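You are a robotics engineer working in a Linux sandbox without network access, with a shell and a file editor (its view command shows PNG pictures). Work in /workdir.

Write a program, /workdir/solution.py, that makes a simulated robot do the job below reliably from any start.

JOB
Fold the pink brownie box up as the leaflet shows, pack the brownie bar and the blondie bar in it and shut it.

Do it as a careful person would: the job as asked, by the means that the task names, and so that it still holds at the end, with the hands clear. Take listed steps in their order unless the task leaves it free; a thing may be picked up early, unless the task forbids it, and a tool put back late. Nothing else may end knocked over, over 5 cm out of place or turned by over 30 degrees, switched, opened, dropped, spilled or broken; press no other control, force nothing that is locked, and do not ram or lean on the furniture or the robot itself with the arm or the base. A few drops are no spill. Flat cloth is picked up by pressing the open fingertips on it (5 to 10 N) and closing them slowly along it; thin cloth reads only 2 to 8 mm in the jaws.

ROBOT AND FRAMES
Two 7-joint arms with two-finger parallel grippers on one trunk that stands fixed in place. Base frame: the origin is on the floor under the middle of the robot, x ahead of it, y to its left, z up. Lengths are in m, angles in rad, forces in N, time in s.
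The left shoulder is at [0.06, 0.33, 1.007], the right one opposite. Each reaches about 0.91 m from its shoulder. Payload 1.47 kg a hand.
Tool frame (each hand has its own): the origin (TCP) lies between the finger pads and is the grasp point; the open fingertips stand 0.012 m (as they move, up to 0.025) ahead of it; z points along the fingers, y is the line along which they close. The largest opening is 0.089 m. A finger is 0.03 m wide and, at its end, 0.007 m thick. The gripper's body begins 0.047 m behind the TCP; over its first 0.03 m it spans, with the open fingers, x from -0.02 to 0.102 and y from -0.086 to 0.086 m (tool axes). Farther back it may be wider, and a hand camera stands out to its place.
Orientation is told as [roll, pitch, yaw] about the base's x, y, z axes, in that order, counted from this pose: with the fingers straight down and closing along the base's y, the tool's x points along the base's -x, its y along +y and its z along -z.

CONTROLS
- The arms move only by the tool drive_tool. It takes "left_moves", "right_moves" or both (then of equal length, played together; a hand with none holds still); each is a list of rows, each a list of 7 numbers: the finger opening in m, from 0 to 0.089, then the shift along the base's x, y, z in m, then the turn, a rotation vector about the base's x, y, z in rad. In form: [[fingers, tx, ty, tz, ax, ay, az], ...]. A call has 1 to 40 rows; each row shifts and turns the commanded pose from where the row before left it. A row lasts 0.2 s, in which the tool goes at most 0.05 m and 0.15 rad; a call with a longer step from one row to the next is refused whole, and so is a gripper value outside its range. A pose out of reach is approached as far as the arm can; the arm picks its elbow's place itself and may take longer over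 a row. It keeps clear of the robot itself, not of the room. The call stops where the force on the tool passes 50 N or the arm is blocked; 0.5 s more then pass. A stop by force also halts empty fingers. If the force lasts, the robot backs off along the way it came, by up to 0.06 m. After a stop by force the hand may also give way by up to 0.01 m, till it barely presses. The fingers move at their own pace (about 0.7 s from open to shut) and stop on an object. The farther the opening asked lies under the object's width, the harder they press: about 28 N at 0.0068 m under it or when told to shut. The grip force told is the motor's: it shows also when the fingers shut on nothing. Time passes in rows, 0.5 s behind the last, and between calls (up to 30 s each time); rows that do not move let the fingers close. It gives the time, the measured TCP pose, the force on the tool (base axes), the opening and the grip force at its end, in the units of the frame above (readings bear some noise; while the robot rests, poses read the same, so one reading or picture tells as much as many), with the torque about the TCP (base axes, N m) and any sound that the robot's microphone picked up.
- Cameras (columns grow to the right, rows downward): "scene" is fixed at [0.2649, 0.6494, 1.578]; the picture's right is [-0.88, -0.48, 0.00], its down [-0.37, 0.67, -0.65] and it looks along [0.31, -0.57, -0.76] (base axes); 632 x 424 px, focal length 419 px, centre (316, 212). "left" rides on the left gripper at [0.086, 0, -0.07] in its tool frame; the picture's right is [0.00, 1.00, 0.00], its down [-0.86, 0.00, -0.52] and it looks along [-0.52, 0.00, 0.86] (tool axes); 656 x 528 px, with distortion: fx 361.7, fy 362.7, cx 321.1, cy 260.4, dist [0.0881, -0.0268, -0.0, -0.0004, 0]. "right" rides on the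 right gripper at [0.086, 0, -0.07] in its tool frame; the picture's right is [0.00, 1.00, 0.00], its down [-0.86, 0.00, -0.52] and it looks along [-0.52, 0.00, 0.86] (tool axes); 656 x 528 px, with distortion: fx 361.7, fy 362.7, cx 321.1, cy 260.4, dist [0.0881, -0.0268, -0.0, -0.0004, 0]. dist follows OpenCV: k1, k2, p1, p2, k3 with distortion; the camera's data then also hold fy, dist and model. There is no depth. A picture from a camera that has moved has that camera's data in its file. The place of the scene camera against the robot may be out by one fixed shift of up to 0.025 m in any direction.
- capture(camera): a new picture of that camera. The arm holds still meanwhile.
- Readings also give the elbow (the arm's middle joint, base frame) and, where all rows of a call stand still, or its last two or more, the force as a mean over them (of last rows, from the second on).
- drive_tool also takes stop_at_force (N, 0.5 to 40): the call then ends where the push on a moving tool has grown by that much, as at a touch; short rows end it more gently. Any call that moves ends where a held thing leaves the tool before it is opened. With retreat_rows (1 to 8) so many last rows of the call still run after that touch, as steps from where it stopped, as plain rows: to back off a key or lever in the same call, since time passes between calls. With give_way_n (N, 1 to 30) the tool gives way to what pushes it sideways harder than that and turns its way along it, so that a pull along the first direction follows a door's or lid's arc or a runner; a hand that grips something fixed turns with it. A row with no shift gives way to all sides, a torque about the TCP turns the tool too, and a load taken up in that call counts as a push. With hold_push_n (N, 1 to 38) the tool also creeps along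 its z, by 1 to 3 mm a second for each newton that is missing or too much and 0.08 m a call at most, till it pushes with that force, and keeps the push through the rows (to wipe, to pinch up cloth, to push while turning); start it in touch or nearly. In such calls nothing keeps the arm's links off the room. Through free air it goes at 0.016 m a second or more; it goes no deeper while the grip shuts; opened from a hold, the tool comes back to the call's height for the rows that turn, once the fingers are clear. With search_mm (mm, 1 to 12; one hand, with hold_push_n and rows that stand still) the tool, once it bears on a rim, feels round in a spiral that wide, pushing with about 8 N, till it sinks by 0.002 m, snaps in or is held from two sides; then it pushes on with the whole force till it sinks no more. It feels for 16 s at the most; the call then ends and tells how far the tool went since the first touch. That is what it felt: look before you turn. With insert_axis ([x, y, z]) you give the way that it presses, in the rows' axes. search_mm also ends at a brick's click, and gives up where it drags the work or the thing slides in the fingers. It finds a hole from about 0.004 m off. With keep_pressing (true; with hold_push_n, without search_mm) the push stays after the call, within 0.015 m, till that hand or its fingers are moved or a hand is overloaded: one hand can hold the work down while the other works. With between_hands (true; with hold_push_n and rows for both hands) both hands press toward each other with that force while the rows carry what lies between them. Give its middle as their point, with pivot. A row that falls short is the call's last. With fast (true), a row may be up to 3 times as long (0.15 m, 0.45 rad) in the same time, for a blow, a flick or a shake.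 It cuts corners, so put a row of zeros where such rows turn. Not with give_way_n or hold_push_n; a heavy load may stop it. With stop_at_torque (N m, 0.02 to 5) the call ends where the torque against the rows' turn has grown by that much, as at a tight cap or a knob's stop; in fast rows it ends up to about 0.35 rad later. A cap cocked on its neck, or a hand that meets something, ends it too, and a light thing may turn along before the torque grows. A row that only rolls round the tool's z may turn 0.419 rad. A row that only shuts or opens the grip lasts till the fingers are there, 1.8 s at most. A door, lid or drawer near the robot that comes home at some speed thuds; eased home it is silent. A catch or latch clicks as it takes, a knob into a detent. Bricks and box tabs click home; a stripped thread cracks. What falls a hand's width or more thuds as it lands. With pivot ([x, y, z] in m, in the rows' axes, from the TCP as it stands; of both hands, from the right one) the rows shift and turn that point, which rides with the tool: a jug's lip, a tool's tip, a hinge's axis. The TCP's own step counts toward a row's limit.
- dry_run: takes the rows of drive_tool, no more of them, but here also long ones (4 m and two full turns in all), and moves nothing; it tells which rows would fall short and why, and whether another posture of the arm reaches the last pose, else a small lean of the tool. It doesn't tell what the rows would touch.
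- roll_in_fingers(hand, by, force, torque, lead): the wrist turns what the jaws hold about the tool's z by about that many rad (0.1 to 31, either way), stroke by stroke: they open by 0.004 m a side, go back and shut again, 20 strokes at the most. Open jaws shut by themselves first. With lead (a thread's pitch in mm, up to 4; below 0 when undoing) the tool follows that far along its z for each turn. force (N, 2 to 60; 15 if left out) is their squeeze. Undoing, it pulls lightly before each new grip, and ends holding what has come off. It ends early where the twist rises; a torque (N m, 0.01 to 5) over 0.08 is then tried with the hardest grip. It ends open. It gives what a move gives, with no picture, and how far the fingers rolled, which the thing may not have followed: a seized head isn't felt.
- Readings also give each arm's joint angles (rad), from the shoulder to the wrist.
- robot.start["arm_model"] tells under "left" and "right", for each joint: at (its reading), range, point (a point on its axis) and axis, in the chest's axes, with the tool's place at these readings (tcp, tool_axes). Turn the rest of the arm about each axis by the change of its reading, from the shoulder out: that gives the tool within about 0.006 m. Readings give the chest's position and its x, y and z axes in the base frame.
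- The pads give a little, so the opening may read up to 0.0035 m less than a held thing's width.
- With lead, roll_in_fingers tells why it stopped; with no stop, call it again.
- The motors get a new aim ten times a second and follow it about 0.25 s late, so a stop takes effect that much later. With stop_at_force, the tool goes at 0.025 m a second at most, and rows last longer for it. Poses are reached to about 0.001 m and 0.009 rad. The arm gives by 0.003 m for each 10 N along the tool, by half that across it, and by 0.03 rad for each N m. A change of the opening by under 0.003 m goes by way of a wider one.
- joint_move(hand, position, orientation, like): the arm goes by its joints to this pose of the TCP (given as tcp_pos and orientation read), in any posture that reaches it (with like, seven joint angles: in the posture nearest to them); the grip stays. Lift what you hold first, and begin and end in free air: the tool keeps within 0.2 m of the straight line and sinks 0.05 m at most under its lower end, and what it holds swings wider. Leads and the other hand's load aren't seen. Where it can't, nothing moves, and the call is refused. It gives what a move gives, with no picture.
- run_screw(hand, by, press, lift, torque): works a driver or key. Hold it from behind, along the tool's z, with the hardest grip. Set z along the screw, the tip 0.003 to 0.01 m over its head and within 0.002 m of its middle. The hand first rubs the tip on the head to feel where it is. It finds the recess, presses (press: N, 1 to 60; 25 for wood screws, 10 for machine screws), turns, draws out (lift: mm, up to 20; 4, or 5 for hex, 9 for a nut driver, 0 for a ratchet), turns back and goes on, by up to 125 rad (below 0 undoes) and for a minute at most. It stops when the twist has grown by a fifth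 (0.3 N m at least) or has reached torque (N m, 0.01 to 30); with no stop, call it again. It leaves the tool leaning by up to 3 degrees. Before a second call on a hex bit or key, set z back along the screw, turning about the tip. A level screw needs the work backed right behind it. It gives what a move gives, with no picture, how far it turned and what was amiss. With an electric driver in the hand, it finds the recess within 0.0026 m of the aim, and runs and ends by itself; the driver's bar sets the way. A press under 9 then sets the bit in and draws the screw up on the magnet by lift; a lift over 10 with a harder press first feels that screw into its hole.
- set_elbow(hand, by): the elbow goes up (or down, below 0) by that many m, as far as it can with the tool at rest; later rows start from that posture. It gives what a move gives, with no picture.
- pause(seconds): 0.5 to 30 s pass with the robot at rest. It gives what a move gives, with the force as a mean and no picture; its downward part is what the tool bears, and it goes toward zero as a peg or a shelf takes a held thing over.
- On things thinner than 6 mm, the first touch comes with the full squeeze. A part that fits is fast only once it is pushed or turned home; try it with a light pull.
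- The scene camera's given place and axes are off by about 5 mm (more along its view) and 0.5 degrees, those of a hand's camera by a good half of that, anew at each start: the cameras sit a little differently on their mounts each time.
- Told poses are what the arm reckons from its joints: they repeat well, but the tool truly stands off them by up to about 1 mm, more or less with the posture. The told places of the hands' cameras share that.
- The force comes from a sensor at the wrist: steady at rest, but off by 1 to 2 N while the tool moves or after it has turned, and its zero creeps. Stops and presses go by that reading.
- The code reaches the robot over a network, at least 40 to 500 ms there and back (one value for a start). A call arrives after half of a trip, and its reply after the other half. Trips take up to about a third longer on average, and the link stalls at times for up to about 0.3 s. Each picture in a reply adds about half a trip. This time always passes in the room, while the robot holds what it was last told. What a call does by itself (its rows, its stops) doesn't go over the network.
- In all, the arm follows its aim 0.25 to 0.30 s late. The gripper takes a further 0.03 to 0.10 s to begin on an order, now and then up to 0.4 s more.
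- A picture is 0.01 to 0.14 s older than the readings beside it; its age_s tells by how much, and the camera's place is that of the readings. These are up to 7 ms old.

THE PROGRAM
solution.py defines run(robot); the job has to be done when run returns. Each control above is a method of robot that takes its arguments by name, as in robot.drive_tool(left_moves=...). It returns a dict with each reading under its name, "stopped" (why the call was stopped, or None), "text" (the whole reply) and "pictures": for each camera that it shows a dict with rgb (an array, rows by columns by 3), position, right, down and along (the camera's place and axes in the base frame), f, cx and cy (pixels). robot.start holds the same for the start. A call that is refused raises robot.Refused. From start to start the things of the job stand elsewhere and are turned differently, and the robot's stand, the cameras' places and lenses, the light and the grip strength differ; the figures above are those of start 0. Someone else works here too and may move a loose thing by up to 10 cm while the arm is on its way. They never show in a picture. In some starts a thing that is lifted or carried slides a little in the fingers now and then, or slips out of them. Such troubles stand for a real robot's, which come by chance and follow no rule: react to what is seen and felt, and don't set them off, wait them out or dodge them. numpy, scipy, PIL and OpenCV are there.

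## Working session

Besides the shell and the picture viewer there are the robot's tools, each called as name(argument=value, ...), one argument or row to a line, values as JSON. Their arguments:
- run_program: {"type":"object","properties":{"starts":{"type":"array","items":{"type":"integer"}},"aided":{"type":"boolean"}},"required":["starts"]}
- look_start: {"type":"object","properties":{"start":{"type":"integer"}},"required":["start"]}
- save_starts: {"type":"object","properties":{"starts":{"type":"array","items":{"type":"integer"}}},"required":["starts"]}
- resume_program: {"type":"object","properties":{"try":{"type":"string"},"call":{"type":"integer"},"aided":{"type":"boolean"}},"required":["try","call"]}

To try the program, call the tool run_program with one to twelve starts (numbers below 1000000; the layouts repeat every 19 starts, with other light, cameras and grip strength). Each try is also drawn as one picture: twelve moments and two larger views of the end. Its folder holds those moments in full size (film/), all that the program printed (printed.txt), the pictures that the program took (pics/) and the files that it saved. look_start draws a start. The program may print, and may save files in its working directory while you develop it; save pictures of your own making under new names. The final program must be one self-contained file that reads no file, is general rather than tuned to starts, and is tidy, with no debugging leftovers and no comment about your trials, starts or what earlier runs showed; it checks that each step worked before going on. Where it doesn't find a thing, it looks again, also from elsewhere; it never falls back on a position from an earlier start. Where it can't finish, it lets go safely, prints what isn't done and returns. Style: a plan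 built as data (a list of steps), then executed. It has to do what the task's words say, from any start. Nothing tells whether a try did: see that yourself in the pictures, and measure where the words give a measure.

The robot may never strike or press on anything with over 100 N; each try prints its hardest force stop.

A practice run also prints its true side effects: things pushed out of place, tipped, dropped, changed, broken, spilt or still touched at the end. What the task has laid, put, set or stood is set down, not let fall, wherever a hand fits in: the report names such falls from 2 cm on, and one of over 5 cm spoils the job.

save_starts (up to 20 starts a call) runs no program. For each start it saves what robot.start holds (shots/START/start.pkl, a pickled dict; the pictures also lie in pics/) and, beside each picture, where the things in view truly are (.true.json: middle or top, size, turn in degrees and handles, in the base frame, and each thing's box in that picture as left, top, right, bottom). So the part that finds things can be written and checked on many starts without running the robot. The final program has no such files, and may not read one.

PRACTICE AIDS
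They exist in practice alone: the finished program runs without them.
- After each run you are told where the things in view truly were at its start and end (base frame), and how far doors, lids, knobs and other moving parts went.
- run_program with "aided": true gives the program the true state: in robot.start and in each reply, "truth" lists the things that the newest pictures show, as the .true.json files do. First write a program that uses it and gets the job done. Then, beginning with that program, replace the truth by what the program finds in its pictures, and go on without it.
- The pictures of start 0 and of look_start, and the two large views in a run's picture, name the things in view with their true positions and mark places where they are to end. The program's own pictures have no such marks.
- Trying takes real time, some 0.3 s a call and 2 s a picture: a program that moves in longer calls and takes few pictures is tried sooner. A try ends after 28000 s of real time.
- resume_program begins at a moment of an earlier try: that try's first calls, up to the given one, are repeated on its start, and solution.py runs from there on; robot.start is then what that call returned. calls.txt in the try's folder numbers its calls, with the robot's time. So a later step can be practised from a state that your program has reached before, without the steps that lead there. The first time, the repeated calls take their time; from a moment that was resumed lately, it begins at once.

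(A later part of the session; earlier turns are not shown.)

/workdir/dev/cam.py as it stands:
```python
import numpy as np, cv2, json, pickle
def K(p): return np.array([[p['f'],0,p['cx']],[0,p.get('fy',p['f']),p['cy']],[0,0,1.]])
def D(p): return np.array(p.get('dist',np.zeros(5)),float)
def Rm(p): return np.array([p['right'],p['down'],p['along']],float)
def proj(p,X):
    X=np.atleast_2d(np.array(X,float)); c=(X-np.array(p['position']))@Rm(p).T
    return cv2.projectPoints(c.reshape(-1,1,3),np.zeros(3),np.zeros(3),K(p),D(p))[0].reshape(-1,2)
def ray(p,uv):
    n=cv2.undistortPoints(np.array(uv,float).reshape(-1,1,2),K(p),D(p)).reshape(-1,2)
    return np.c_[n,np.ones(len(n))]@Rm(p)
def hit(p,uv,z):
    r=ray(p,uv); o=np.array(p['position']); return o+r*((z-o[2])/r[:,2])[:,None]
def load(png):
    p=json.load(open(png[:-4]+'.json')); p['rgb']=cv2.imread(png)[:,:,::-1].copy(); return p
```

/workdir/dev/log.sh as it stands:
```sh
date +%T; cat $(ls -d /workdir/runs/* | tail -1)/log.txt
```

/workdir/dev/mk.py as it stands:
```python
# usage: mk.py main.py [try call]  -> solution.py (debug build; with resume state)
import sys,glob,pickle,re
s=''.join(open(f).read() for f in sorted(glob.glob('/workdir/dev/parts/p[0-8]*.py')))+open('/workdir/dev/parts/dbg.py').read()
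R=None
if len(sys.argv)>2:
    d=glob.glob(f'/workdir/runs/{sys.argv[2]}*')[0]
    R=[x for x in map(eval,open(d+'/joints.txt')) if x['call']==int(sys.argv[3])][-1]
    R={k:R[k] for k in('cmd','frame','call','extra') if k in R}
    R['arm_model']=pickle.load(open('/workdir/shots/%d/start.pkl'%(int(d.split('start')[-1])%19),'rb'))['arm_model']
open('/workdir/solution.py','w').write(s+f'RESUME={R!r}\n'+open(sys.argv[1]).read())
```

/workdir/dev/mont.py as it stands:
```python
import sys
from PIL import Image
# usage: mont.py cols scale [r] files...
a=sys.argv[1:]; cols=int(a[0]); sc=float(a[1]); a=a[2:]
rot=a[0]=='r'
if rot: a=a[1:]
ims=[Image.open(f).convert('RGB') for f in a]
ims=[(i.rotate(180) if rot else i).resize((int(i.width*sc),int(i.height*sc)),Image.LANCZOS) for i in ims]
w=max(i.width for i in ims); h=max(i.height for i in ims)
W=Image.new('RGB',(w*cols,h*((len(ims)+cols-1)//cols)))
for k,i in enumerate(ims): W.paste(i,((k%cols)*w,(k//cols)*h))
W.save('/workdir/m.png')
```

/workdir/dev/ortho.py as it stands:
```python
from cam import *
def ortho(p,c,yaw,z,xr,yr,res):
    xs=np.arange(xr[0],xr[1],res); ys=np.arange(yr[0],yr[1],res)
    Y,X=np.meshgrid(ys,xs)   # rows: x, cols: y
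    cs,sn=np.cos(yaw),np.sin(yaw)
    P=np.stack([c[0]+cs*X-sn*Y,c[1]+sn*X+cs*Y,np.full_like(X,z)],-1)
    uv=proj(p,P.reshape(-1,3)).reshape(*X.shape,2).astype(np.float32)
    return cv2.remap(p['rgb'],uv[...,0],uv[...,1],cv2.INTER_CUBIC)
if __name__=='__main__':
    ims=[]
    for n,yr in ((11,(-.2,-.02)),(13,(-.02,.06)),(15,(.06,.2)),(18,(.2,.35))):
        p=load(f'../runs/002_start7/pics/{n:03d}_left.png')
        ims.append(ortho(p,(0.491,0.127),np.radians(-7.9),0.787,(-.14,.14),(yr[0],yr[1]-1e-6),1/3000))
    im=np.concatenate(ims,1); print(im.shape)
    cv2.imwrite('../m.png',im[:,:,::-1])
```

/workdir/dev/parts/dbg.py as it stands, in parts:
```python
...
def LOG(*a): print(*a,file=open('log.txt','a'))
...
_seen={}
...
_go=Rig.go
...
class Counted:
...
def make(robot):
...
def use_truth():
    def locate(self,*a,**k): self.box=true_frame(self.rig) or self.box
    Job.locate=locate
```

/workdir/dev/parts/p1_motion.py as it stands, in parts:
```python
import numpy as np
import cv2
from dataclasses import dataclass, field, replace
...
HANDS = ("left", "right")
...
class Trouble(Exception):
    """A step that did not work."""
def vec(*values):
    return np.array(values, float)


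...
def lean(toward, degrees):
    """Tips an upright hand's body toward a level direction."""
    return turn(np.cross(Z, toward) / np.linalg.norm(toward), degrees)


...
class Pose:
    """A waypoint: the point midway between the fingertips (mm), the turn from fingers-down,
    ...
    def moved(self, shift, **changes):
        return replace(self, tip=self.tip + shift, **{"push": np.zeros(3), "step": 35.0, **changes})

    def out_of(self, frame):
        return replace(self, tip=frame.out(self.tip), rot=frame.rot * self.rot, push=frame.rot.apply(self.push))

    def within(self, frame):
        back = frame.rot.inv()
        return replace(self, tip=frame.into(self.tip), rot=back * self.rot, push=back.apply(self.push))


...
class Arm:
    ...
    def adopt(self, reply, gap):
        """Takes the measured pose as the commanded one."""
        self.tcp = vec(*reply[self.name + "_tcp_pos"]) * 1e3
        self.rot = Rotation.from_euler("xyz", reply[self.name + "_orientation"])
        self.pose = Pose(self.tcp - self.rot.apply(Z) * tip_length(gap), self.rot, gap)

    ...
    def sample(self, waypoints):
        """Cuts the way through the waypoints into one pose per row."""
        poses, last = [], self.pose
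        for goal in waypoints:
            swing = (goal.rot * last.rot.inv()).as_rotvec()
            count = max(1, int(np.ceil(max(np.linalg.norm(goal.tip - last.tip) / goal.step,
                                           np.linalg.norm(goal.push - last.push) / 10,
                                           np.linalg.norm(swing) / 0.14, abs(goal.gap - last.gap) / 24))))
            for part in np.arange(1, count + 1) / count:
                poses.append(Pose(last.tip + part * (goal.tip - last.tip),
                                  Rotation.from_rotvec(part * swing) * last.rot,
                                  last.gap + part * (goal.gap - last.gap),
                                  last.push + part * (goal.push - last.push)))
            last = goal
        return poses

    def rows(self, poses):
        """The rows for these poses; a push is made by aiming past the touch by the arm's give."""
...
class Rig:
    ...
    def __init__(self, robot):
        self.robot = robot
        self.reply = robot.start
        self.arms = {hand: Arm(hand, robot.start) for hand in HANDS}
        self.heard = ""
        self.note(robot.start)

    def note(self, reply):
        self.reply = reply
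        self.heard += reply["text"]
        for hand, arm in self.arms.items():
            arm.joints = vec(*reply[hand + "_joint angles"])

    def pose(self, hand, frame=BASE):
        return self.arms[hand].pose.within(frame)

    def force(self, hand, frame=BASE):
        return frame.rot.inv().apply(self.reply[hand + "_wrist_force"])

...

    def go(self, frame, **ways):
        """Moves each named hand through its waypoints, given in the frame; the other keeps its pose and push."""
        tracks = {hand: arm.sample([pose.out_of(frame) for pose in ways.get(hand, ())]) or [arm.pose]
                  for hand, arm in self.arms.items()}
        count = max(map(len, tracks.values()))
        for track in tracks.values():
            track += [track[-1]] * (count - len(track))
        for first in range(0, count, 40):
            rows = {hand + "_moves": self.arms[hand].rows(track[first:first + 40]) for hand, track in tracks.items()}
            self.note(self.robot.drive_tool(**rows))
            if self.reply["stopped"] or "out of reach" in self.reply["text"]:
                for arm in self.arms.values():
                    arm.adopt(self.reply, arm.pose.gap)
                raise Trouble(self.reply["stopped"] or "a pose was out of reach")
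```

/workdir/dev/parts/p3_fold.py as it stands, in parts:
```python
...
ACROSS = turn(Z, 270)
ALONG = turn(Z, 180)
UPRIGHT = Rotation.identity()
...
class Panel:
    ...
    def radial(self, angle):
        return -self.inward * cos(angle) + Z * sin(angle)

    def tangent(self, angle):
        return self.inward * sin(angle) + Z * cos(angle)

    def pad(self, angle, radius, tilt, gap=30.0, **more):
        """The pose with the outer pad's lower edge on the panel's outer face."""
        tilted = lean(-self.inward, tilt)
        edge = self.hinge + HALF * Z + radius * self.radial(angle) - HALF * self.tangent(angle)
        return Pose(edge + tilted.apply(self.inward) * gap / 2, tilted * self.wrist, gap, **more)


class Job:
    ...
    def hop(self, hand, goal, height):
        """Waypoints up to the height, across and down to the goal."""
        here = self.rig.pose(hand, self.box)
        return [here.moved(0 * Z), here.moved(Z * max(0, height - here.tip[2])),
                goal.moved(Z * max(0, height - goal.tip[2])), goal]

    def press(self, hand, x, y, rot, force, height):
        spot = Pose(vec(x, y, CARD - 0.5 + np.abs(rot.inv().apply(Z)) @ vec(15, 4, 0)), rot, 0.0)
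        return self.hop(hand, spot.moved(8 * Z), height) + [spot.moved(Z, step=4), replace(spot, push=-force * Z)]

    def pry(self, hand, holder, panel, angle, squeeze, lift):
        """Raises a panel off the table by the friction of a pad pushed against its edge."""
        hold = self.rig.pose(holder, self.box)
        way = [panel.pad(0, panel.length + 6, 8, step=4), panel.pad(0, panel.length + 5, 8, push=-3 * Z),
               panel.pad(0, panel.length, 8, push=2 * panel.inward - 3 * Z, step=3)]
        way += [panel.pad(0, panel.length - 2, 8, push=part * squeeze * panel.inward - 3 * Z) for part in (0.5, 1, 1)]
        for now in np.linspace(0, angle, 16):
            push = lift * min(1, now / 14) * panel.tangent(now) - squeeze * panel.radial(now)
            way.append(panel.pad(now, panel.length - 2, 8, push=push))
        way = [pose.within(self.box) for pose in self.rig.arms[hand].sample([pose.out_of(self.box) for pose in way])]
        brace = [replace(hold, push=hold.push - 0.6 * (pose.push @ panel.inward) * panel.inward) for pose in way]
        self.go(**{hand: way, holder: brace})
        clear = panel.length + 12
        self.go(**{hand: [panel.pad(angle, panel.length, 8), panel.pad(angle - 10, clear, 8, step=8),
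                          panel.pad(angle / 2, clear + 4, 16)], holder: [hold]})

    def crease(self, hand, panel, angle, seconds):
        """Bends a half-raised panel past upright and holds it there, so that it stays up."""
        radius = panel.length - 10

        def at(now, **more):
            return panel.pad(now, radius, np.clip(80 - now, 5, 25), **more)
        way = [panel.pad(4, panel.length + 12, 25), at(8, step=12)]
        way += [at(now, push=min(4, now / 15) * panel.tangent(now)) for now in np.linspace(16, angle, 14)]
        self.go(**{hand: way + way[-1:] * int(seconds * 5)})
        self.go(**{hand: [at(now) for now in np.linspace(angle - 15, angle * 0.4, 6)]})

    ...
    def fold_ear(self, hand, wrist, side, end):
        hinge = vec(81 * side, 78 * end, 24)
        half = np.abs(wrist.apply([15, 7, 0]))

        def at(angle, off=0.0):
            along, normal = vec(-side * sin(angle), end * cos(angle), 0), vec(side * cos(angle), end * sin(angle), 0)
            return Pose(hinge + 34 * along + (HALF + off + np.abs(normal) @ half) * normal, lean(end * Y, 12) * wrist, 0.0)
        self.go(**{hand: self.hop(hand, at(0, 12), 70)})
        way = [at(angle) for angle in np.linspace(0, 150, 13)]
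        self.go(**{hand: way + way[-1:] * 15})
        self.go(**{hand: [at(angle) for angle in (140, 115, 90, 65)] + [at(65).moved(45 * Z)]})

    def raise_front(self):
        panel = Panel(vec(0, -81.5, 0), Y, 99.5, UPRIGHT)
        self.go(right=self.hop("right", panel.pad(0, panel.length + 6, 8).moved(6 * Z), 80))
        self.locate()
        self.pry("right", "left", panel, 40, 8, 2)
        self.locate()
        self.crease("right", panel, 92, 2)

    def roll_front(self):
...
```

View /workdir/m.png

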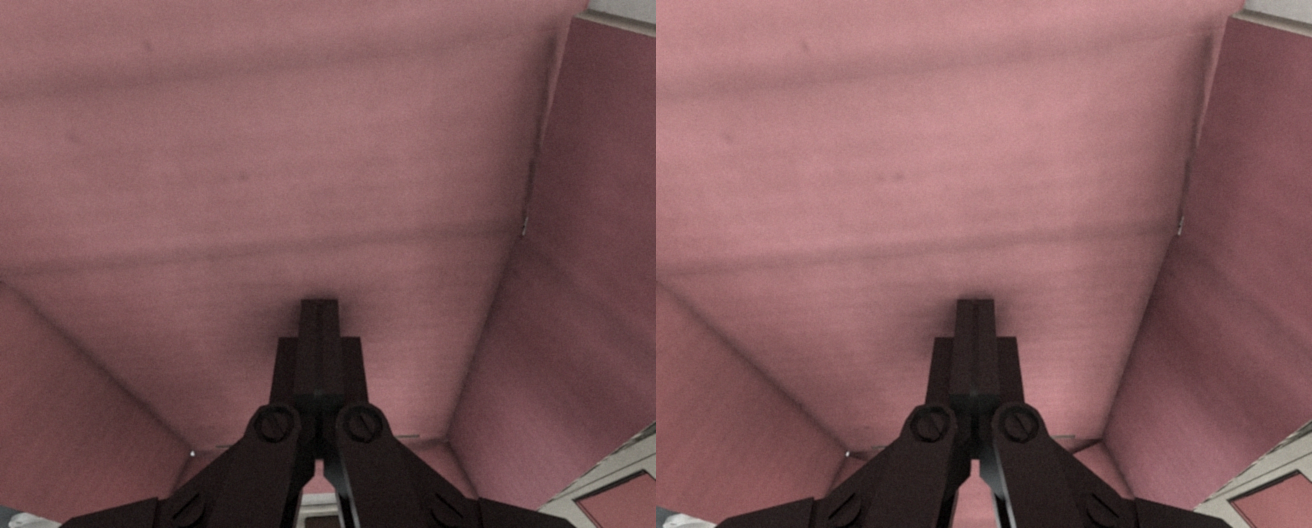

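```bash
cd /workdir
cd dev; python3 ortho.py; python3 -c "
import cv2
im=cv2.imread('/workdir/m.png'); cv2.imwrite('/workdir/m.png',cv2.resize(im,None,fx=.8,fy=.8,interpolation=cv2.INTER_AREA))"
```

```text
(841, 1650, 3)
```

View /workdir/m.png

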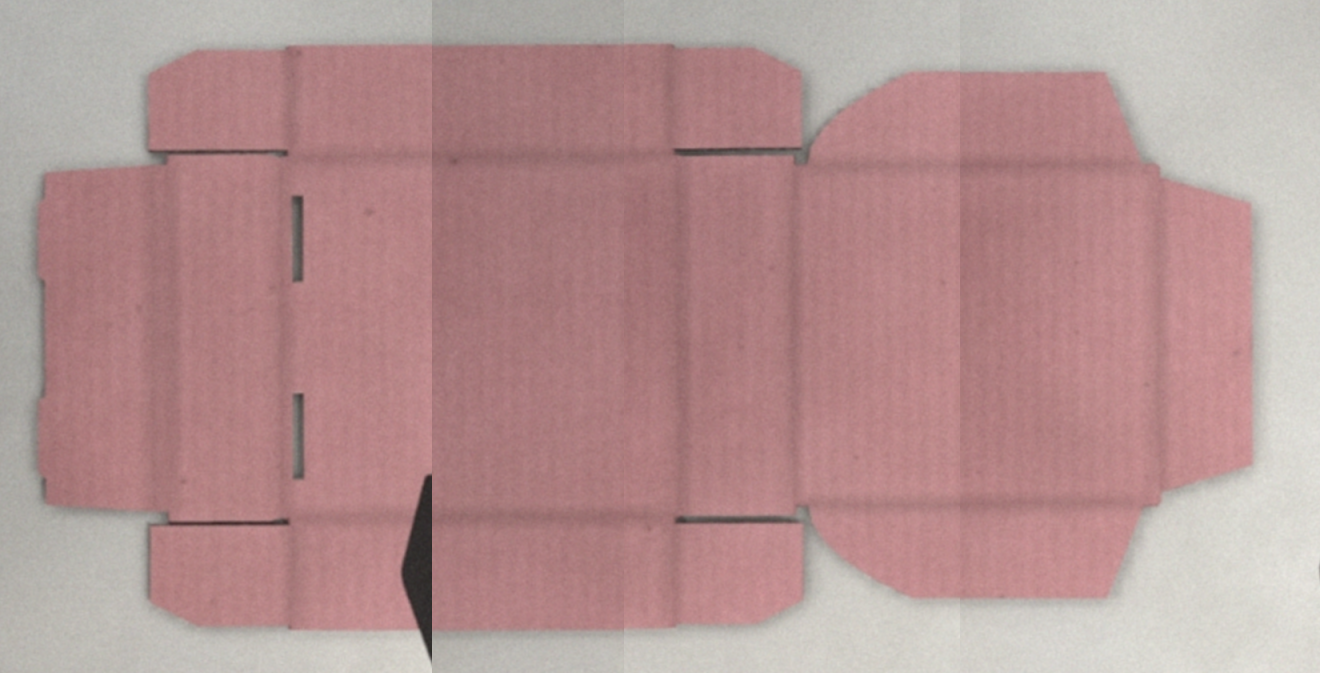

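```bash
cd /workdir; python3 - <<'E'
s=open('dev/parts/p1_motion.py').read()
a=s.index('    def go(self, frame, **ways):')
s=s[:a]+'''    def go(self, frame, **ways):
        """Moves each named hand through its waypoints, given in the frame; the other keeps its pose and push."""
        ways = {hand: [pose.out_of(frame) for pose in ways.get(hand, ())] for hand in HANDS}
        while any(ways.values()):
            tracks = {hand: arm.sample(ways[hand]) or [arm.pose] for hand, arm in self.arms.items()}
            total = max(map(len, tracks.values()))
            for track in tracks.values():
                track += [track[-1]] * (total - len(track))
            done = min(40, total)
            self.note(self.robot.drive_tool(**{hand + "_moves": self.arms[hand].rows(track[:done])
                                               for hand, track in tracks.items()}))
            stop = self.reply["stopped"] or ("a pose is out of reach" if "out of reach" in self.reply["text"] else "")
            if stop:
                for arm in self.arms.values():
                    arm.adopt(self.reply, arm.pose.gap)
                if "left the tool" not in stop or self.carrying:
                    raise Trouble(stop)
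                row = re.search(r"row (\\d+)", stop)
                done = min(int(row.group(1)) if row else done, total - 1)
                for hand, arm in self.arms.items():
                    arm.adopt(self.reply, tracks[hand][done].gap)
            ways = {hand: track[done:] for hand, track in tracks.items()}
'''
s=s.replace('''        self.heard = ""
''','''        self.heard = ""
        self.carrying = False
''').replace("import numpy as np\n","import re\nimport numpy as np\n",1)
s=s.replace('''last.push + part * (goal.push - last.push)))''','''last.push + part * (goal.push - last.push), goal.step + 1))''')
open('dev/parts/p1_motion.py','w').write(s)
s=open('dev/parts/p3_fold.py').read()
s=s.replace("hinge = vec(81 * side, 78 * end, 24)","hinge = vec(80 * side, 78 * end, 16)").replace("hinge + 34 * along","hinge + (45 - 11 * min(1, angle / 60)) * along").replace("at(0, 12)","at(0, 14)")
s=s.replace("at(65).moved(45 * Z)","at(65).moved(52 * Z)")
s+='''
    def press_back_ears(self):
        touch = Pose(vec(0, 82, 52), ACROSS, 88.9, step=6)
        self.go(left=self.hop("left", touch.moved(12 * Z), 75))
        self.go(left=[touch, replace(touch, push=-6 * Z)])
        self.go(left=[Pose(vec(0, 82, 52 - 8.5 * part), ACROSS, 88.9 - 24 * part, -8 * Z) for part in (0.25, 0.5, 0.75, 1)])
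        self.go(left=[replace(self.rig.pose("left", self.box), push=-20 * Z)])
'''
open('dev/parts/p3_fold.py','w').write(s)
E
cat > dev/main.py <<'E'
def run(robot):
    use_truth(); job=make(robot); job.locate()
    job.fold_ear('left',ALONG,1,1); job.fold_ear('left',ALONG,-1,1)
    job.go(right=job.hop('right',Pose(vec(0,-100,90),UPRIGHT,0),90),left=job.press("left",0,35,lean(Y,15)*ACROSS,25,75))
    job.locate()
    job.fold_ear('right',UPRIGHT,1,-1); job.fold_ear('right',UPRIGHT,-1,-1)
    job.raise_front()
    job.locate()
    job.press_back_ears()
    job.rig.robot.capture(camera='left')
    job.locate()
    job.roll_front()
    job.rig.robot.capture(camera='left')
    job.rig.robot.capture(camera='right')
E
python3 dev/mk.py dev/main.py 018 14
```

```text
(no output)
```

resume_program(
  try="018_start7",
  call=14,
  aided=true,
)

```text
start 7: the program ran to its end; ended at 160 s after 34 calls; force stops 0; side effects: bake box right back ear is still touched; bake box left back ear is still touched; picture: runs/019_start7/film.png
truly, at the start (base frame, m): pink brownie box middle [0.491, 0.127, 0.785], turned -8.0 degrees; brownie bar middle [0.466, -0.186, 0.8], turned 94.0 degrees; pink brownie box inside top [0.492, 0.129, 0.787], turned -8.0 degrees; blondie bar middle [0.376, -0.192, 0.8], turned 94.0 degrees; serving slab middle [0.421, -0.189, 0.787], turned 94.0 degrees; pink brownie box left side middle [0.392, 0.14, 0.785], turned to -0.0 degrees (shut 90.0, open 0.0); pink brownie box left front ear middle [0.377, 0.034, 0.785], turned to -0.0 degrees (shut 90.0, open 0.0); pink brownie box left back ear middle [0.406, 0.245, 0.785], turned to 0.0 degrees (shut 90.0, open 0.0); pink brownie box inner wall middle [0.47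, -0.032, 0.785], turned to 0.0 degrees (shut 90.0, open 0.0); pink brownie box front wall middle [0.477, 0.022, 0.785], turned to -0.0 degrees (shut 90.0, open 0.0); pink brownie box wall top middle [0.474, -0.005, 0.785], turned to -0.0 degrees (shut 90.0, open 0.0); pink brownie box back wall middle [0.506, 0.232, 0.785], turned to -0.0 degrees (shut 90.0, open 0.0); pink brownie box left lid wing middle [0.43, 0.346, 0.785], turned to 0.0 degrees (shut 90.0, open 0.0); pink brownie box right side middle [0.591, 0.113, 0.785], turned to -0.0 degrees (shut 90.0, open 0.0); pink brownie box right front ear middle [0.577, 0.007, 0.785], turned to -0.0 degrees (shut 90.0, open 0.0); pink brownie box lid middle [0.519, 0.331, 0.785], turned to 0.0 degrees (shut 90.0, open 0.0)
truly, at the end (base frame, m): pink brownie box middle [0.491, 0.127, 0.785], turned -7.0 degrees; brownie bar middle [0.466, -0.186, 0.8], turned 94.0 degrees; pink brownie box inside top [0.492, 0.129, 0.787], turned -7.0 degrees; blondie bar middle [0.376, -0.192, 0.8], turned 94.0 degrees; pink brownie box left back ear middle [0.453, 0.213, 0.808], turned to 84.9 degrees (shut 90.0, open 0.0); pink brownie box back wall middle [0.504, 0.232, 0.785], turned to 0.1 degrees (shut 90.0, open 0.0); pink brownie box right back ear middle [0.55, 0.202, 0.808], turned to 84.3 degrees (shut 90.0, open 0.0); pink brownie box left front ear middle [0.435, 0.051, 0.808], turned to 82.4 degrees (shut 90.0, open 0.0); pink brownie box right front ear middle [0.528, 0.04, 0.808], turned to 83.2 degrees (shut 90.0, open 0.0); pink brownie box front wall middle [0.479, 0.022, 0.786], turned to 1.1 degrees (shut 90.0, open 0.0); pink brownie box left side middle [0.416, 0.136, 0.809], turned to 91.9 degrees (shut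 90.0, open 0.0); pink brownie box wall top middle [0.475, -0.005, 0.786], turned to -1.1 degrees (shut 90.0, open 0.0); pink brownie box right side middle [0.566, 0.118, 0.809], turned to 91.9 degrees (shut 90.0, open 0.0); pink brownie box inner wall middle [0.472, -0.032, 0.786], turned to -1.0 degrees (shut 90.0, open 0.0); pink brownie box lid middle [0.516, 0.332, 0.785], turned to -0.1 degrees (shut 90.0, open 0.0); pink brownie box left lid wing middle [0.427, 0.346, 0.785], turned to 0.0 degrees (shut 90.0, open 0.0)
truly, parts that move: pink brownie box left side turns from 90 (shut) to 0 (open) degrees: -0 at the start, -0 to 133.6 on the way, 91.9 at the end; pink brownie box left front ear turns from 90 (shut) to 0 (open) degrees: -0 at the start, -0 to 146.6 on the way, 82.4 at the end; pink brownie box left back ear turns from 90 (shut) to 0 (open) degrees: 0 at the start, 0 to 149.9 on the way, 84.9 at the end; pink brownie box inner wall turns from 90 (shut) to 0 (open) degrees: 0 at the start, -1.2 to 0 on the way, -1 at the end; pink brownie box front wall turns from 90 (shut) to 0 (open) degrees: -0 at the start, -0 to 2.1 on the way, 1.1 at the end; pink brownie box wall top turns from 90 (shut) to 0 (open) degrees: -0 at the start, -1.4 to -0 on the way, -1.1 at the end; pink brownie box back wall turns from 90 (shut) to 0 (open) degrees: -0 at the start, -0 to 0.3 on the way, 0.1 at the end; pink brownie box left lid wing turns from 90 (shut) to 0 (open) degrees: 0 at the start, 0 to 0 on the way, 0 at the end
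```

```bash
sh /workdir/dev/log.sh
```

```text
23:27:06
62.9 #15 fold_ear l[110.3 122.4 16.4]g0 F[-6.5 -2.8 0.2] rF[-0.5 -1.9 14.4] box[0. 0.]0.0 LS=78 RS=78
69.2 #16 fold_ear l[46.6 57.1 16. ]g0 F[-7.5 -2.7 0. ] rF[-0. -1.2 13.6] box[0. 0.]0.0 RS=76 RBE=148
71.2 #17 fold_ear l[ 54.4 104.7 67.8]g0 F[-6.3 -3.1 -0.2] rF[-0. -1.4 14.1] box[0. 0.]0.0 RBE=83
73.6 #18 fold_ear l[-111.2 122.4 15.9]g0 F[-6.5 -3.4 -0.4] rF[-1. -0.4 13.8] box[0. 0.]0.0
79.9 #19 fold_ear l[-47.7 56.9 15.8]g0 F[-6.1 -2.6 -0.3] rF[-0.5 -0.5 13.4] box[0. 0.]0.0 LS=74 LBE=150
81.7 #20 fold_ear l[-56.3 104.6 67. ]g0 F[-6.3 -3.5 -0.5] rF[ 0. 0. 13.1] box[0. 0.]0.0 LBE=85
86.6 #21 run l[-0.2 34.5 5.9]g0 F[-8.3 -0.2 22.8] r[ -0.6 -99.9 90.2]g0 F[-0.1 0.1 0. ] box[0.2 0. ]0.2
89.0 #22 fold_ear r[ 109.9 -123.6 16. ]g0 F[-0.3 -0.1 -0.1] lF[-5.4 -2.6 21.8] box[0. 0.]0.0
95.2 #23 fold_ear r[ 47. -57.9 16.1]g0 F[-0.5 -0.6 0.1] lF[-5. -2.5 21.6] box[0. 0.]0.0 RFE=148
97.1 #24 fold_ear r[ 55.1 -105.3 68.2]g0 F[ 0. -0.1 -0.4] lF[-5.5 -2.2 21.2] box[0. 0.]0.0 RS=74 RFE=83
100.3 #25 fold_ear r[-109.9 -123.7 16.2]g0 F[0.1 0.1 0. ] lF[-5.1 -2.4 22. ] box[0. 0.]0.0
106.6 #26 fold_ear r[-46.9 -57. 16.2]g0 F[ 0.7 -0. 0.5] lF[-5. -2.5 21.9] box[0. 0.]0.0 LFE=147
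108.4 #27 fold_ear r[ -54.3 -105.6 68.3]g0 F[ 0.1 -0.4 0.1] lF[-5.2 -2.6 21.8] box[0. 0.]0.0 LFE=82
110.7 #28 raise_front r[ 0.2 -172.  8.3]g30 F[ 0. -0.3 0.3] lF[-5. -2.3 22.4] box[0. 0.]0.0
116.1 #29 pry l[-0.3 34.5 5.9]g0 F[-5.1 1.5 21.5] r[ -0.5 -138.8 64.7]g30 F[-0.1 -0.3 0.1] box[0. 0.]0.0 FW=2
117.8 #30 pry l[-0.3 34.6 6. ]g0 F[-6.1 -1.5 21.8] r[ 0.4 -175.6 44.1]g30 F[0.1 0.3 0.6] box[0. 0.]0.0
124.0 #31 crease r[ 0.7 -62.9 92.7]g30 F[0. 0. 0.1] lF[-7.8 -1.3 24.4] box[0. 0.]0.0
126.1 #32 crease r[ 0.8 -140.2 60.5]g30 F[0.1 0.1 0.2] lF[-5.4 -2.4 22.1] box[0. 0.]0.0
128.7 #33 press_back_ears l[-0.4 81.6 63.9]g88 F[-5.1 -3. -0.2] box[-0.2 -0. ]-0.2
129.9 #34 press_back_ears l[-0.5 81.3 51.6]g89 F[-5. -3.1 3.7] box[-0.2 -0. ]-0.2 LS=78 RS=78
141.6 #35 press_back_ears l[-0.5 81.4 42.5]g66 F[-4.6 -2.8 4.6] box[-0.2 -0. ]-0.2 LS=92 RS=92
142.7 #36 press_back_ears l[-2.5 81. 38.7]g67 F[-5.1 -2.6 8.9] box[-0.2 -0. ]-0.2
147.1 #38 roll_front r[ 0.4 -110.6 77.6]g46 F[ 0.1 -0.3 0.3] lF[-4.7 -2.6 6.7] box[0. 0.]0.0
148.3 #39 roll_front r[ 1. -89.6 74.2]g46 F[-0.2 -0.3 0.2] lF[-4.7 -2.7 6.6] box[0. 0.]0.0
149.6 #40 roll_front r[ 0.8 -73.5 61.1]g46 F[ 0.2 -0.4 -0.1] lF[-5. -3. 6.6] box[0. 0.]0.0
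150.8 #41 roll_front r[ 0.7 -65. 41.9]g46 F[ 0.1 -0.1 -0.1] lF[-5.2 -2.8 7. ] box[0. 0.]0.0
152.6 #42 roll_front r[ 0.6 -65.2 31.3]g37 F[0.2 0. 0.1] lF[-4.7 -2.8 6.9] box[0.2 0. ]0.2
153.9 #43 roll_front r[ 0.4 -70.9 22.5]g26 F[ 0.3 -0.1 0.1] lF[-5.3 -3.1 6.8] box[0.2 0. ]0.2
155.1 #44 roll_front r[ 0.8 -78.1 18. ]g9 F[ 0.1 -0.4 0.1] lF[-5. -3. 6.3] box[ 0.2 -0.2]0.4
157.2 #45 roll_front r[ 0.7 -78.3 17.6]g0 F[ 0. -0.2 0.2] lF[-5. -3. 6.6] box[ 0.2 -0.2]0.4
159.4 #46 roll_front r[ 0.6 -78.8 78.2]g30 F[ 0. -0.3 0.2] lF[-5.7 -2.7 6.7] box[ 0.2 -0.2]0.4
```

```bash
cd /workdir; ls runs/019_start7/pics runs/019_start7/film; python3 dev/mont.py 2 1 $(ls runs/019_start7/pics/*_left.png | tail -1) $(ls runs/019_start7/pics/*_right.png | tail -1)
```

```text
runs/019_start7/film:
00_0s.png
01_18s.png
02_28s.png
03_41s.png
04_59s.png
05_80s.png
06_87s.png
07_100s.png
08_116s.png
09_142s.png
10_150s.png
11_160s.png

runs/019_start7/pics:
054_left.json
054_left.png
066_left.json
066_left.png
067_right.json
067_right.png
```

View /workdir/m.png

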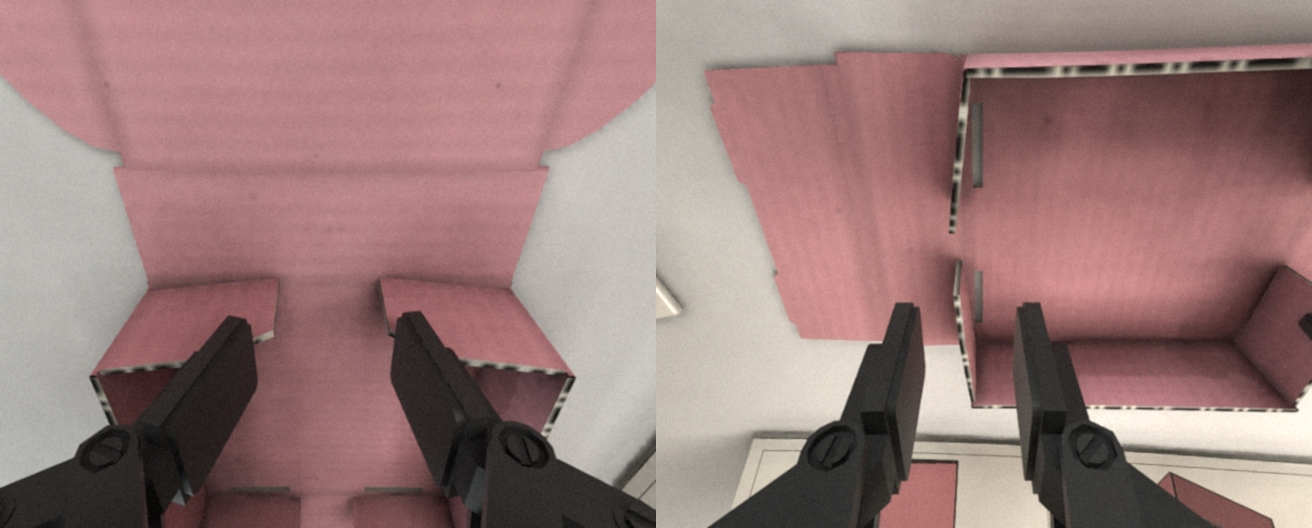

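```bash
cd /workdir; cat > dev/main.py <<'E'
def run(robot):
    use_truth(); job=make(robot); job.locate()
    panel = Panel(vec(0, -81.5, 0), Y, 99.5, UPRIGHT); squeeze=8; lift=2
    way = [panel.pad(0, panel.length + 6, 8, step=4), panel.pad(0, panel.length + 5, 8, push=-3 * Z),
           panel.pad(0, panel.length, 8, push=2 * panel.inward - 3 * Z, step=3)]
    way += [panel.pad(0, panel.length - 2, 8, push=part * squeeze * panel.inward - 3 * Z) for part in (0.5, 1)]
    for now in np.linspace(0, 40, 16)[:5]:
        push = lift * min(1, now / 14) * panel.tangent(now) - squeeze * panel.radial(now)
        way.append(panel.pad(now, panel.length - 2, 8, push=push))
    for k,p in enumerate(way):
        LOG(p.tip,p.push); job.go(right=[p])
        if k in(1,4,6): job.rig.robot.capture(camera='right')
E
python3 dev/mk.py dev/main.py 019 28
```

```text
(no output)
```

resume_program(
  try="019_start7",
  call=28,
  aided=true,
)

```text
start 7: the program ran to its end; ended at 120 s after 13 calls; force stops 0; side effects: bake box is still touched; bake box inner is still touched; picture: runs/020_start7/film.png
truly, at the start (base frame, m): pink brownie box middle [0.491, 0.127, 0.785], turned -8.0 degrees; brownie bar middle [0.466, -0.186, 0.8], turned 94.0 degrees; pink brownie box inside top [0.492, 0.129, 0.787], turned -8.0 degrees; blondie bar middle [0.376, -0.192, 0.8], turned 94.0 degrees; serving slab middle [0.421, -0.189, 0.787], turned 94.0 degrees; pink brownie box left side middle [0.392, 0.14, 0.785], turned to -0.0 degrees (shut 90.0, open 0.0); pink brownie box left front ear middle [0.377, 0.034, 0.785], turned to -0.0 degrees (shut 90.0, open 0.0); pink brownie box left back ear middle [0.406, 0.245, 0.785], turned to 0.0 degrees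 (shut 90.0, open 0.0); pink brownie box inner wall middle [0.47, -0.032, 0.785], turned to 0.0 degrees (shut 90.0, open 0.0); pink brownie box front wall middle [0.477, 0.022, 0.785], turned to -0.0 degrees (shut 90.0, open 0.0); pink brownie box wall top middle [0.474, -0.005, 0.785], turned to -0.0 degrees (shut 90.0, open 0.0); pink brownie box back wall middle [0.506, 0.232, 0.785], turned to -0.0 degrees (shut 90.0, open 0.0); pink brownie box left lid wing middle [0.43, 0.346, 0.785], turned to 0.0 degrees (shut 90.0, open 0.0); pink brownie box right side middle [0.591, 0.113, 0.785], turned to -0.0 degrees (shut 90.0, open 0.0); pink brownie box right front ear middle [0.577, 0.007, 0.785], turned to -0.0 degrees (shut 90.0, open 0.0); pink brownie box lid middle [0.519, 0.331, 0.785], turned to 0.0 degrees (shut 90.0, open 0.0)
truly, at the end (base frame, m): pink brownie box middle [0.491, 0.128, 0.785], turned -7.0 degrees; brownie bar middle [0.466, -0.186, 0.8], turned 94.0 degrees; pink brownie box inside top [0.491, 0.13, 0.787], turned -7.0 degrees; blondie bar middle [0.376, -0.192, 0.8], turned 94.0 degrees; pink brownie box inner wall middle [0.471, -0.029, 0.797], turned to 6.0 degrees (shut 90.0, open 0.0); pink brownie box wall top middle [0.475, -0.004, 0.79], turned to 6.5 degrees (shut 90.0, open 0.0); pink brownie box left back ear middle [0.444, 0.215, 0.815], turned to 84.5 degrees (shut 90.0, open 0.0); pink brownie box back wall middle [0.504, 0.233, 0.785], turned to 0.2 degrees (shut 90.0, open 0.0); pink brownie box right back ear middle [0.558, 0.202, 0.815], turned to 83.2 degrees (shut 90.0, open 0.0); pink brownie box front wall middle [0.478, 0.023, 0.787], turned to 4.5 degrees (shut 90.0, open 0.0); pink brownie box left side middle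 [0.409, 0.139, 0.808], turned to 74.2 degrees (shut 90.0, open 0.0); pink brownie box right side middle [0.574, 0.118, 0.808], turned to 74.1 degrees (shut 90.0, open 0.0); pink brownie box right front ear middle [0.536, 0.04, 0.816], turned to 83.4 degrees (shut 90.0, open 0.0); pink brownie box left front ear middle [0.426, 0.054, 0.816], turned to 82.5 degrees (shut 90.0, open 0.0); serving slab middle [0.421, -0.189, 0.787], turned 94.0 degrees; pink brownie box lid middle [0.517, 0.333, 0.785], turned to -0.2 degrees (shut 90.0, open 0.0)
truly, parts that move: pink brownie box left side turns from 90 (shut) to 0 (open) degrees: -0 at the start, -0 to 77.9 on the way, 74.2 at the end; pink brownie box left front ear turns from 90 (shut) to 0 (open) degrees: -0 at the start, -0 to 146.6 on the way, 82.5 at the end; pink brownie box left back ear turns from 90 (shut) to 0 (open) degrees: 0 at the start, 0 to 149.9 on the way, 84.5 at the end; pink brownie box inner wall turns from 90 (shut) to 0 (open) degrees: 0 at the start, 0 to 6 on the way, 6 at the end; pink brownie box front wall turns from 90 (shut) to 0 (open) degrees: -0 at the start, -0 to 4.5 on the way, 4.5 at the end; pink brownie box wall top turns from 90 (shut) to 0 (open) degrees: -0 at the start, -0 to 6.5 on the way, 6.5 at the end; pink brownie box back wall turns from 90 (shut) to 0 (open) degrees: -0 at the start, -0 to 0.2 on the way, 0.2 at the end; pink brownie box left lid wing turns from 90 (shut) to 0 (open) degrees: 0 at the start, 0 to 0 on the way, 0 at the end
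```

```bash
sh /workdir/dev/log.sh; head -3 /workdir/runs/019_start7/calls.txt
```

```text
23:30:26
[   0.  -172.1    2.1] [0. 0. 0.]
111.7 #29 run r[ 0.2 -172.3 2.2]g30 F[ 0. -0.1 0.5] lF[-5.2 -2.3 22. ] box[0. 0.]0.0 LS=74 RS=74 LFE=82 RFE=83 LBE=84 RBE=83
[   0.  -171.1    2.1] [-0. -0. -3.]
112.6 #30 run r[ 0.3 -171.9 2.3]g30 F[-0.3 -2.4 4.9] lF[-4.6 -2.4 21.6] box[0. 0.]0.0
[   0.  -166.1    2.1] [ 0.  2. -3.]
113.8 #32 run r[ -0.1 -167.  2.1]g31 F[-0.4 -3.7 3.7] lF[-4.8 -2.4 21.9] box[0. 0.]0.0
[   0.  -164.1    2.1] [ 0.  4. -3.]
114.6 #33 run r[ 0.2 -166.3 2.1]g32 F[-1.5 -8.1 5.5] lF[-4.9 -2.3 21.6] box[0. 0.]0.0
[   0.  -164.1    2.1] [ 0.  8. -3.]
115.5 #34 run r[ 0.3 -166.  2.2]g32 F[-1.3 -9.8 4. ] lF[-4.6 -2. 21.4] box[0. 0.]0.0
[   0.  -164.1    2.1] [0. 8. 0.]
116.5 #36 run r[ 0.2 -165.8 2.2]g32 F[ -1.9 -10.5 2.6] lF[-5. -1.6 21.5] box[-0. 0.4]-0.0
[   0.  -164.1    6.6] [0. 8. 0.]
117.3 #37 run r[ 0.5 -165.6 6.4]g32 F[ 0.1 -9. 0.3] lF[-5.1 -1.1 21.5] box[-0.1 0.6]-0.0 WT=2
[   0.  -163.9   11.2] [0. 8. 0.]
118.3 #39 run r[ 0.3 -164.9 11. ]g32 F[ 0.2 -8.6 0.3] lF[-5.2 -1.1 21.6] box[-0.1 0.6]-0.0 FW=2 WT=3 IW=3
[   0.  -163.4   15.7] [0.  8.1 0. ]
119.1 #40 run r[ 0.5 -163.9 15.7]g32 F[ 0. -8.2 0.4] lF[-5.4 -1. 21.7] box[-0.1 1. ]0.0 WT=5
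[   0.  -162.7   20.2] [0.  8.1 0. ]
120.0 #41 run r[ 0.6 -162.9 20.4]g32 F[ 0.4 -7.5 0.8] lF[-5.6 -0.9 21.7] box[-0.1 1. ]0.0 FW=4 IW=6
1 7.7 s drive_tool
2 12.4 s drive_tool
3 17.9 s drive_tool
```

```bash
cd /workdir; cat > dev/main.py <<'E'
def run(robot):
    use_truth(); job=make(robot); job.locate()
    panel = Panel(vec(0, -81.5, 0), Y, 99.5, UPRIGHT); squeeze=8; lift=2
    hold=job.rig.pose('left',job.box)
    for n in (4,0,1,2,3,4,4,4):
        way = [panel.pad(0, panel.length + 6, 8, step=4), panel.pad(0, panel.length + 5, 8, push=-3 * Z),
           panel.pad(0, panel.length, 8, push=2 * panel.inward - 3 * Z, step=3)]
        way += [panel.pad(0, panel.length - 2, 8, push=part * squeeze * panel.inward - 3 * Z) for part in (0.5, 1,1)]
        for now in np.linspace(0, 40, 16)[:n]:
            push = lift * min(1, now / 14) * panel.tangent(now) - squeeze * panel.radial(now)
            way.append(panel.pad(now, panel.length - 2, 8, push=push))
        way = [pose.within(job.box) for pose in job.rig.arms['right'].sample([pose.out_of(job.box) for pose in way])]
        brace = [replace(hold, push=hold.push - 0.6 * (pose.push @ panel.inward) * panel.inward) for pose in way]
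        job.go(right=way,left=brace)
        _go(job.rig,job.box,right=[panel.pad(3, panel.length + 6, 8),panel.pad(0, panel.length + 6, 8).moved(6*Z)],left=[hold]); _seen.update(FW=0,WT=0,IW=0)
        job.locate()
E
python3 dev/mk.py dev/main.py 019 28
```

```text
(no output)
```

resume_program(
  try="019_start7",
  call=28,
  aided=true,
)

```text
start 7: the program ran to its end; ended at 142 s after 16 calls; force stops 0; side effects: bake box is still touched; picture: runs/021_start7/film.png
truly, at the start (base frame, m): pink brownie box middle [0.491, 0.127, 0.785], turned -8.0 degrees; brownie bar middle [0.466, -0.186, 0.8], turned 94.0 degrees; pink brownie box inside top [0.492, 0.129, 0.787], turned -8.0 degrees; blondie bar middle [0.376, -0.192, 0.8], turned 94.0 degrees; serving slab middle [0.421, -0.189, 0.787], turned 94.0 degrees; pink brownie box left side middle [0.392, 0.14, 0.785], turned to -0.0 degrees (shut 90.0, open 0.0); pink brownie box left front ear middle [0.377, 0.034, 0.785], turned to -0.0 degrees (shut 90.0, open 0.0); pink brownie box left back ear middle [0.406, 0.245, 0.785], turned to 0.0 degrees (shut 90.0, open 0.0); pink brownie box inner wall middle [0.47, -0.032, 0.785], turned to 0.0 degrees (shut 90.0, open 0.0); pink brownie box front wall middle [0.477, 0.022, 0.785], turned to -0.0 degrees (shut 90.0, open 0.0); pink brownie box wall top middle [0.474, -0.005, 0.785], turned to -0.0 degrees (shut 90.0, open 0.0); pink brownie box back wall middle [0.506, 0.232, 0.785], turned to -0.0 degrees (shut 90.0, open 0.0); pink brownie box left lid wing middle [0.43, 0.346, 0.785], turned to 0.0 degrees (shut 90.0, open 0.0); pink brownie box right side middle [0.591, 0.113, 0.785], turned to -0.0 degrees (shut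 90.0, open 0.0); pink brownie box right front ear middle [0.577, 0.007, 0.785], turned to -0.0 degrees (shut 90.0, open 0.0); pink brownie box lid middle [0.519, 0.331, 0.785], turned to 0.0 degrees (shut 90.0, open 0.0)
truly, at the end (base frame, m): pink brownie box middle [0.491, 0.127, 0.785], turned -7.0 degrees; brownie bar middle [0.466, -0.186, 0.8], turned 94.0 degrees; pink brownie box inside top [0.491, 0.129, 0.787], turned -7.0 degrees; blondie bar middle [0.376, -0.192, 0.8], turned 94.0 degrees; pink brownie box inner wall middle [0.471, -0.031, 0.787], turned to 0.9 degrees (shut 90.0, open 0.0); pink brownie box wall top middle [0.475, -0.005, 0.786], turned to 0.8 degrees (shut 90.0, open 0.0); pink brownie box left back ear middle [0.445, 0.215, 0.815], turned to 84.5 degrees (shut 90.0, open 0.0); pink brownie box back wall middle [0.504, 0.232, 0.785], turned to 0.3 degrees (shut 90.0, open 0.0); pink brownie box right back ear middle [0.558, 0.201, 0.815], turned to 83.2 degrees (shut 90.0, open 0.0); pink brownie box front wall middle [0.478, 0.022, 0.785], turned to 0.5 degrees (shut 90.0, open 0.0); pink brownie box left side middle [0.409, 0.138, 0.808], turned to 74.2 degrees (shut 90.0, open 0.0); pink brownie box right side middle [0.574, 0.117, 0.808], turned to 74.1 degrees (shut 90.0, open 0.0); pink brownie box right front ear middle [0.536, 0.04, 0.816], turned to 83.4 degrees (shut 90.0, open 0.0); pink brownie box left front ear middle [0.426, 0.053, 0.816], turned to 82.5 degrees (shut 90.0, open 0.0); serving slab middle [0.421, -0.189, 0.787], turned 94.0 degrees; pink brownie box lid middle [0.517, 0.332, 0.785], turned to -0.3 degrees (shut 90.0, open 0.0)
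truly, parts that move: pink brownie box left side turns from 90 (shut) to 0 (open) degrees: -0 at the start, -0 to 74.2 on the way, 74.2 at the end; pink brownie box left front ear turns from 90 (shut) to 0 (open) degrees: -0 at the start, -0 to 82.5 on the way, 82.5 at the end; pink brownie box left back ear turns from 90 (shut) to 0 (open) degrees: 0 at the start, 0 to 84.5 on the way, 84.5 at the end; pink brownie box inner wall turns from 90 (shut) to 0 (open) degrees: 0 at the start, 0 to 5.9 on the way, 0.9 at the end; pink brownie box front wall turns from 90 (shut) to 0 (open) degrees: -0 at the start, -0 to 3.8 on the way, 0.5 at the end; pink brownie box wall top turns from 90 (shut) to 0 (open) degrees: -0 at the start, -0 to 6.1 on the way, 0.8 at the end; pink brownie box back wall turns from 90 (shut) to 0 (open) degrees: -0 at the start, -0 to 0.3 on the way, 0.3 at the end; pink brownie box left lid wing turns from 90 (shut) to 0 (open) degrees: 0 at the start, 0 to 0 on the way, 0 at the end
```

```bash
sh /workdir/dev/log.sh
```

```text
23:32:38
113.7 #29 run l[-0.3 34.5 6.3]g0 F[-5.1 1.3 21.6] r[ 0.4 -164.4 14.8]g32 F[ -0.5 -10. 1.4] box[0. 0.]0.0 LS=74 RS=74 LFE=82 RFE=83 LBE=84 RBE=83 FW=2 WT=6 IW=6
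117.0 #31 run l[-0.3 34.5 6.3]g0 F[-6.1 2. 23.6] r[ 0.4 -165.6 2. ]g32 F[ -0.8 -10.7 4.9] box[0. 0.]0.0
120.7 #33 run l[-0.3 34.5 6.3]g0 F[-7.8 2.6 24.2] r[ 0.8 -165.7 1.9]g32 F[ -2.3 -10.7 3.5] box[0. 0.]0.0
124.4 #35 run l[-0.2 34.5 6.3]g0 F[-7.8 2.7 24.1] r[ 0.5 -165.5 5.6]g32 F[ -1.1 -10.2 0.2] box[0. 0.]0.0 FW=3
128.3 #37 run l[-0.1 34.5 6.3]g0 F[-5.6 3.5 22.6] r[ 0.8 -165.4 10.5]g32 F[ -0.4 -10. 0.4] box[0. 0.]0.0 FW=4 WT=3 IW=2
132.4 #39 run l[-0.1 34.5 6.3]g0 F[-6.5 3.3 23.7] r[ 0.7 -164.2 14.7]g32 F[ -0.4 -10.1 0.8] box[0. 0.]0.0 FW=4 WT=6 IW=5
136.5 #41 run l[-0. 34.6 6.3]g0 F[-6.4 3.5 23.6] r[ 1.2 -164.4 14.8]g32 F[ -0.6 -10.3 1. ] box[0. 0.]0.0 FW=4 WT=5 IW=5
140.5 #43 run l[-0. 34.6 6.3]g0 F[-6.2 3.9 23.5] r[ 1.4 -164.3 14.9]g32 F[ 0.8 -10. 1.1] box[0. 0.]0.0 FW=4 WT=5 IW=5
```

```bash
cd /workdir; python3 - <<'E'
s=open('dev/parts/p3_fold.py').read()
a=s.index('    def pry('); b=s.index('    def crease(')
s=s[:a]+'''    def pry(self, hand, holder, panel, angle, squeeze, lift, sag=0.0):
        """Raises a panel off the table by the friction of a pad pushed against its edge."""
        hold = self.rig.pose(holder, self.box)
        way = [panel.pad(0, panel.length + 6, 3).moved(6 * Z), panel.pad(0, panel.length + 6, 3, step=4),
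               panel.pad(0, panel.length + 5, 3, push=-3 * Z),
               panel.pad(0, panel.length, 3, push=2 * panel.inward - 4 * Z, step=3)]
        way += [panel.pad(0, panel.length - 2, 3, push=part * squeeze * panel.inward - 4 * Z) for part in (0.5, 1, 1)]
        for now in np.linspace(0, angle, 12):
            load = min(1, now / (14 + 3 * sag))
            push = lift * load * panel.tangent(now) - squeeze * panel.radial(now)
            way.append(panel.pad(now, panel.length - 2 - sag * load ** 2, 3, push=push))
        for _ in range(3):
            rows = [pose.within(self.box) for pose in self.rig.arms[hand].sample([pose.out_of(self.box) for pose in way])]
            brace = [replace(hold, push=hold.push - 0.6 * (pose.push @ panel.inward) * panel.inward) for pose in rows]
            self.go(**{hand: rows, holder: brace})
            loaded = self.rig.force(hand)
            self.go(**{hand: [panel.pad(angle, panel.length, 3), panel.pad(angle - 10, panel.length + 12, 3, step=8),
                              panel.pad(angle / 3, panel.length + 14, 3)], holder: [hold]})
            if np.linalg.norm(loaded - self.rig.force(hand)) > 1.3:
                return
        raise Trouble("the edge does not come off the table")

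'''+s[b:]
s=s.replace('panel, 40, 8, 2)','panel, 40, 8, 2, 4)')
s=s.replace('''        self.go(left=[touch, replace(touch, push=-6 * Z)])
        self.go(left=[Pose(vec(0, 82, 52 - 8.5 * part), ACROSS, 88.9 - 24 * part, -8 * Z) for part in (0.25, 0.5, 0.75, 1)])
        self.go(left=[replace(self.rig.pose("left", self.box), push=-20 * Z)])
''','''        self.go(left=[touch, replace(touch, push=-6 * Z), Pose(vec(0, 82, 40), ACROSS, 72, -12 * Z, step=4)])
''')
open('dev/parts/p3_fold.py','w').write(s)
E
cat > dev/main.py <<'E'
def run(robot):
    use_truth(); job=make(robot); job.locate()
    job.raise_front()
    job.locate()
    job.press_back_ears()
    job.locate()
    job.roll_front()
    job.rig.robot.capture(camera='left')
    job.rig.robot.capture(camera='right')
E
python3 dev/mk.py dev/main.py 019 28
```

```text
(no output)
```

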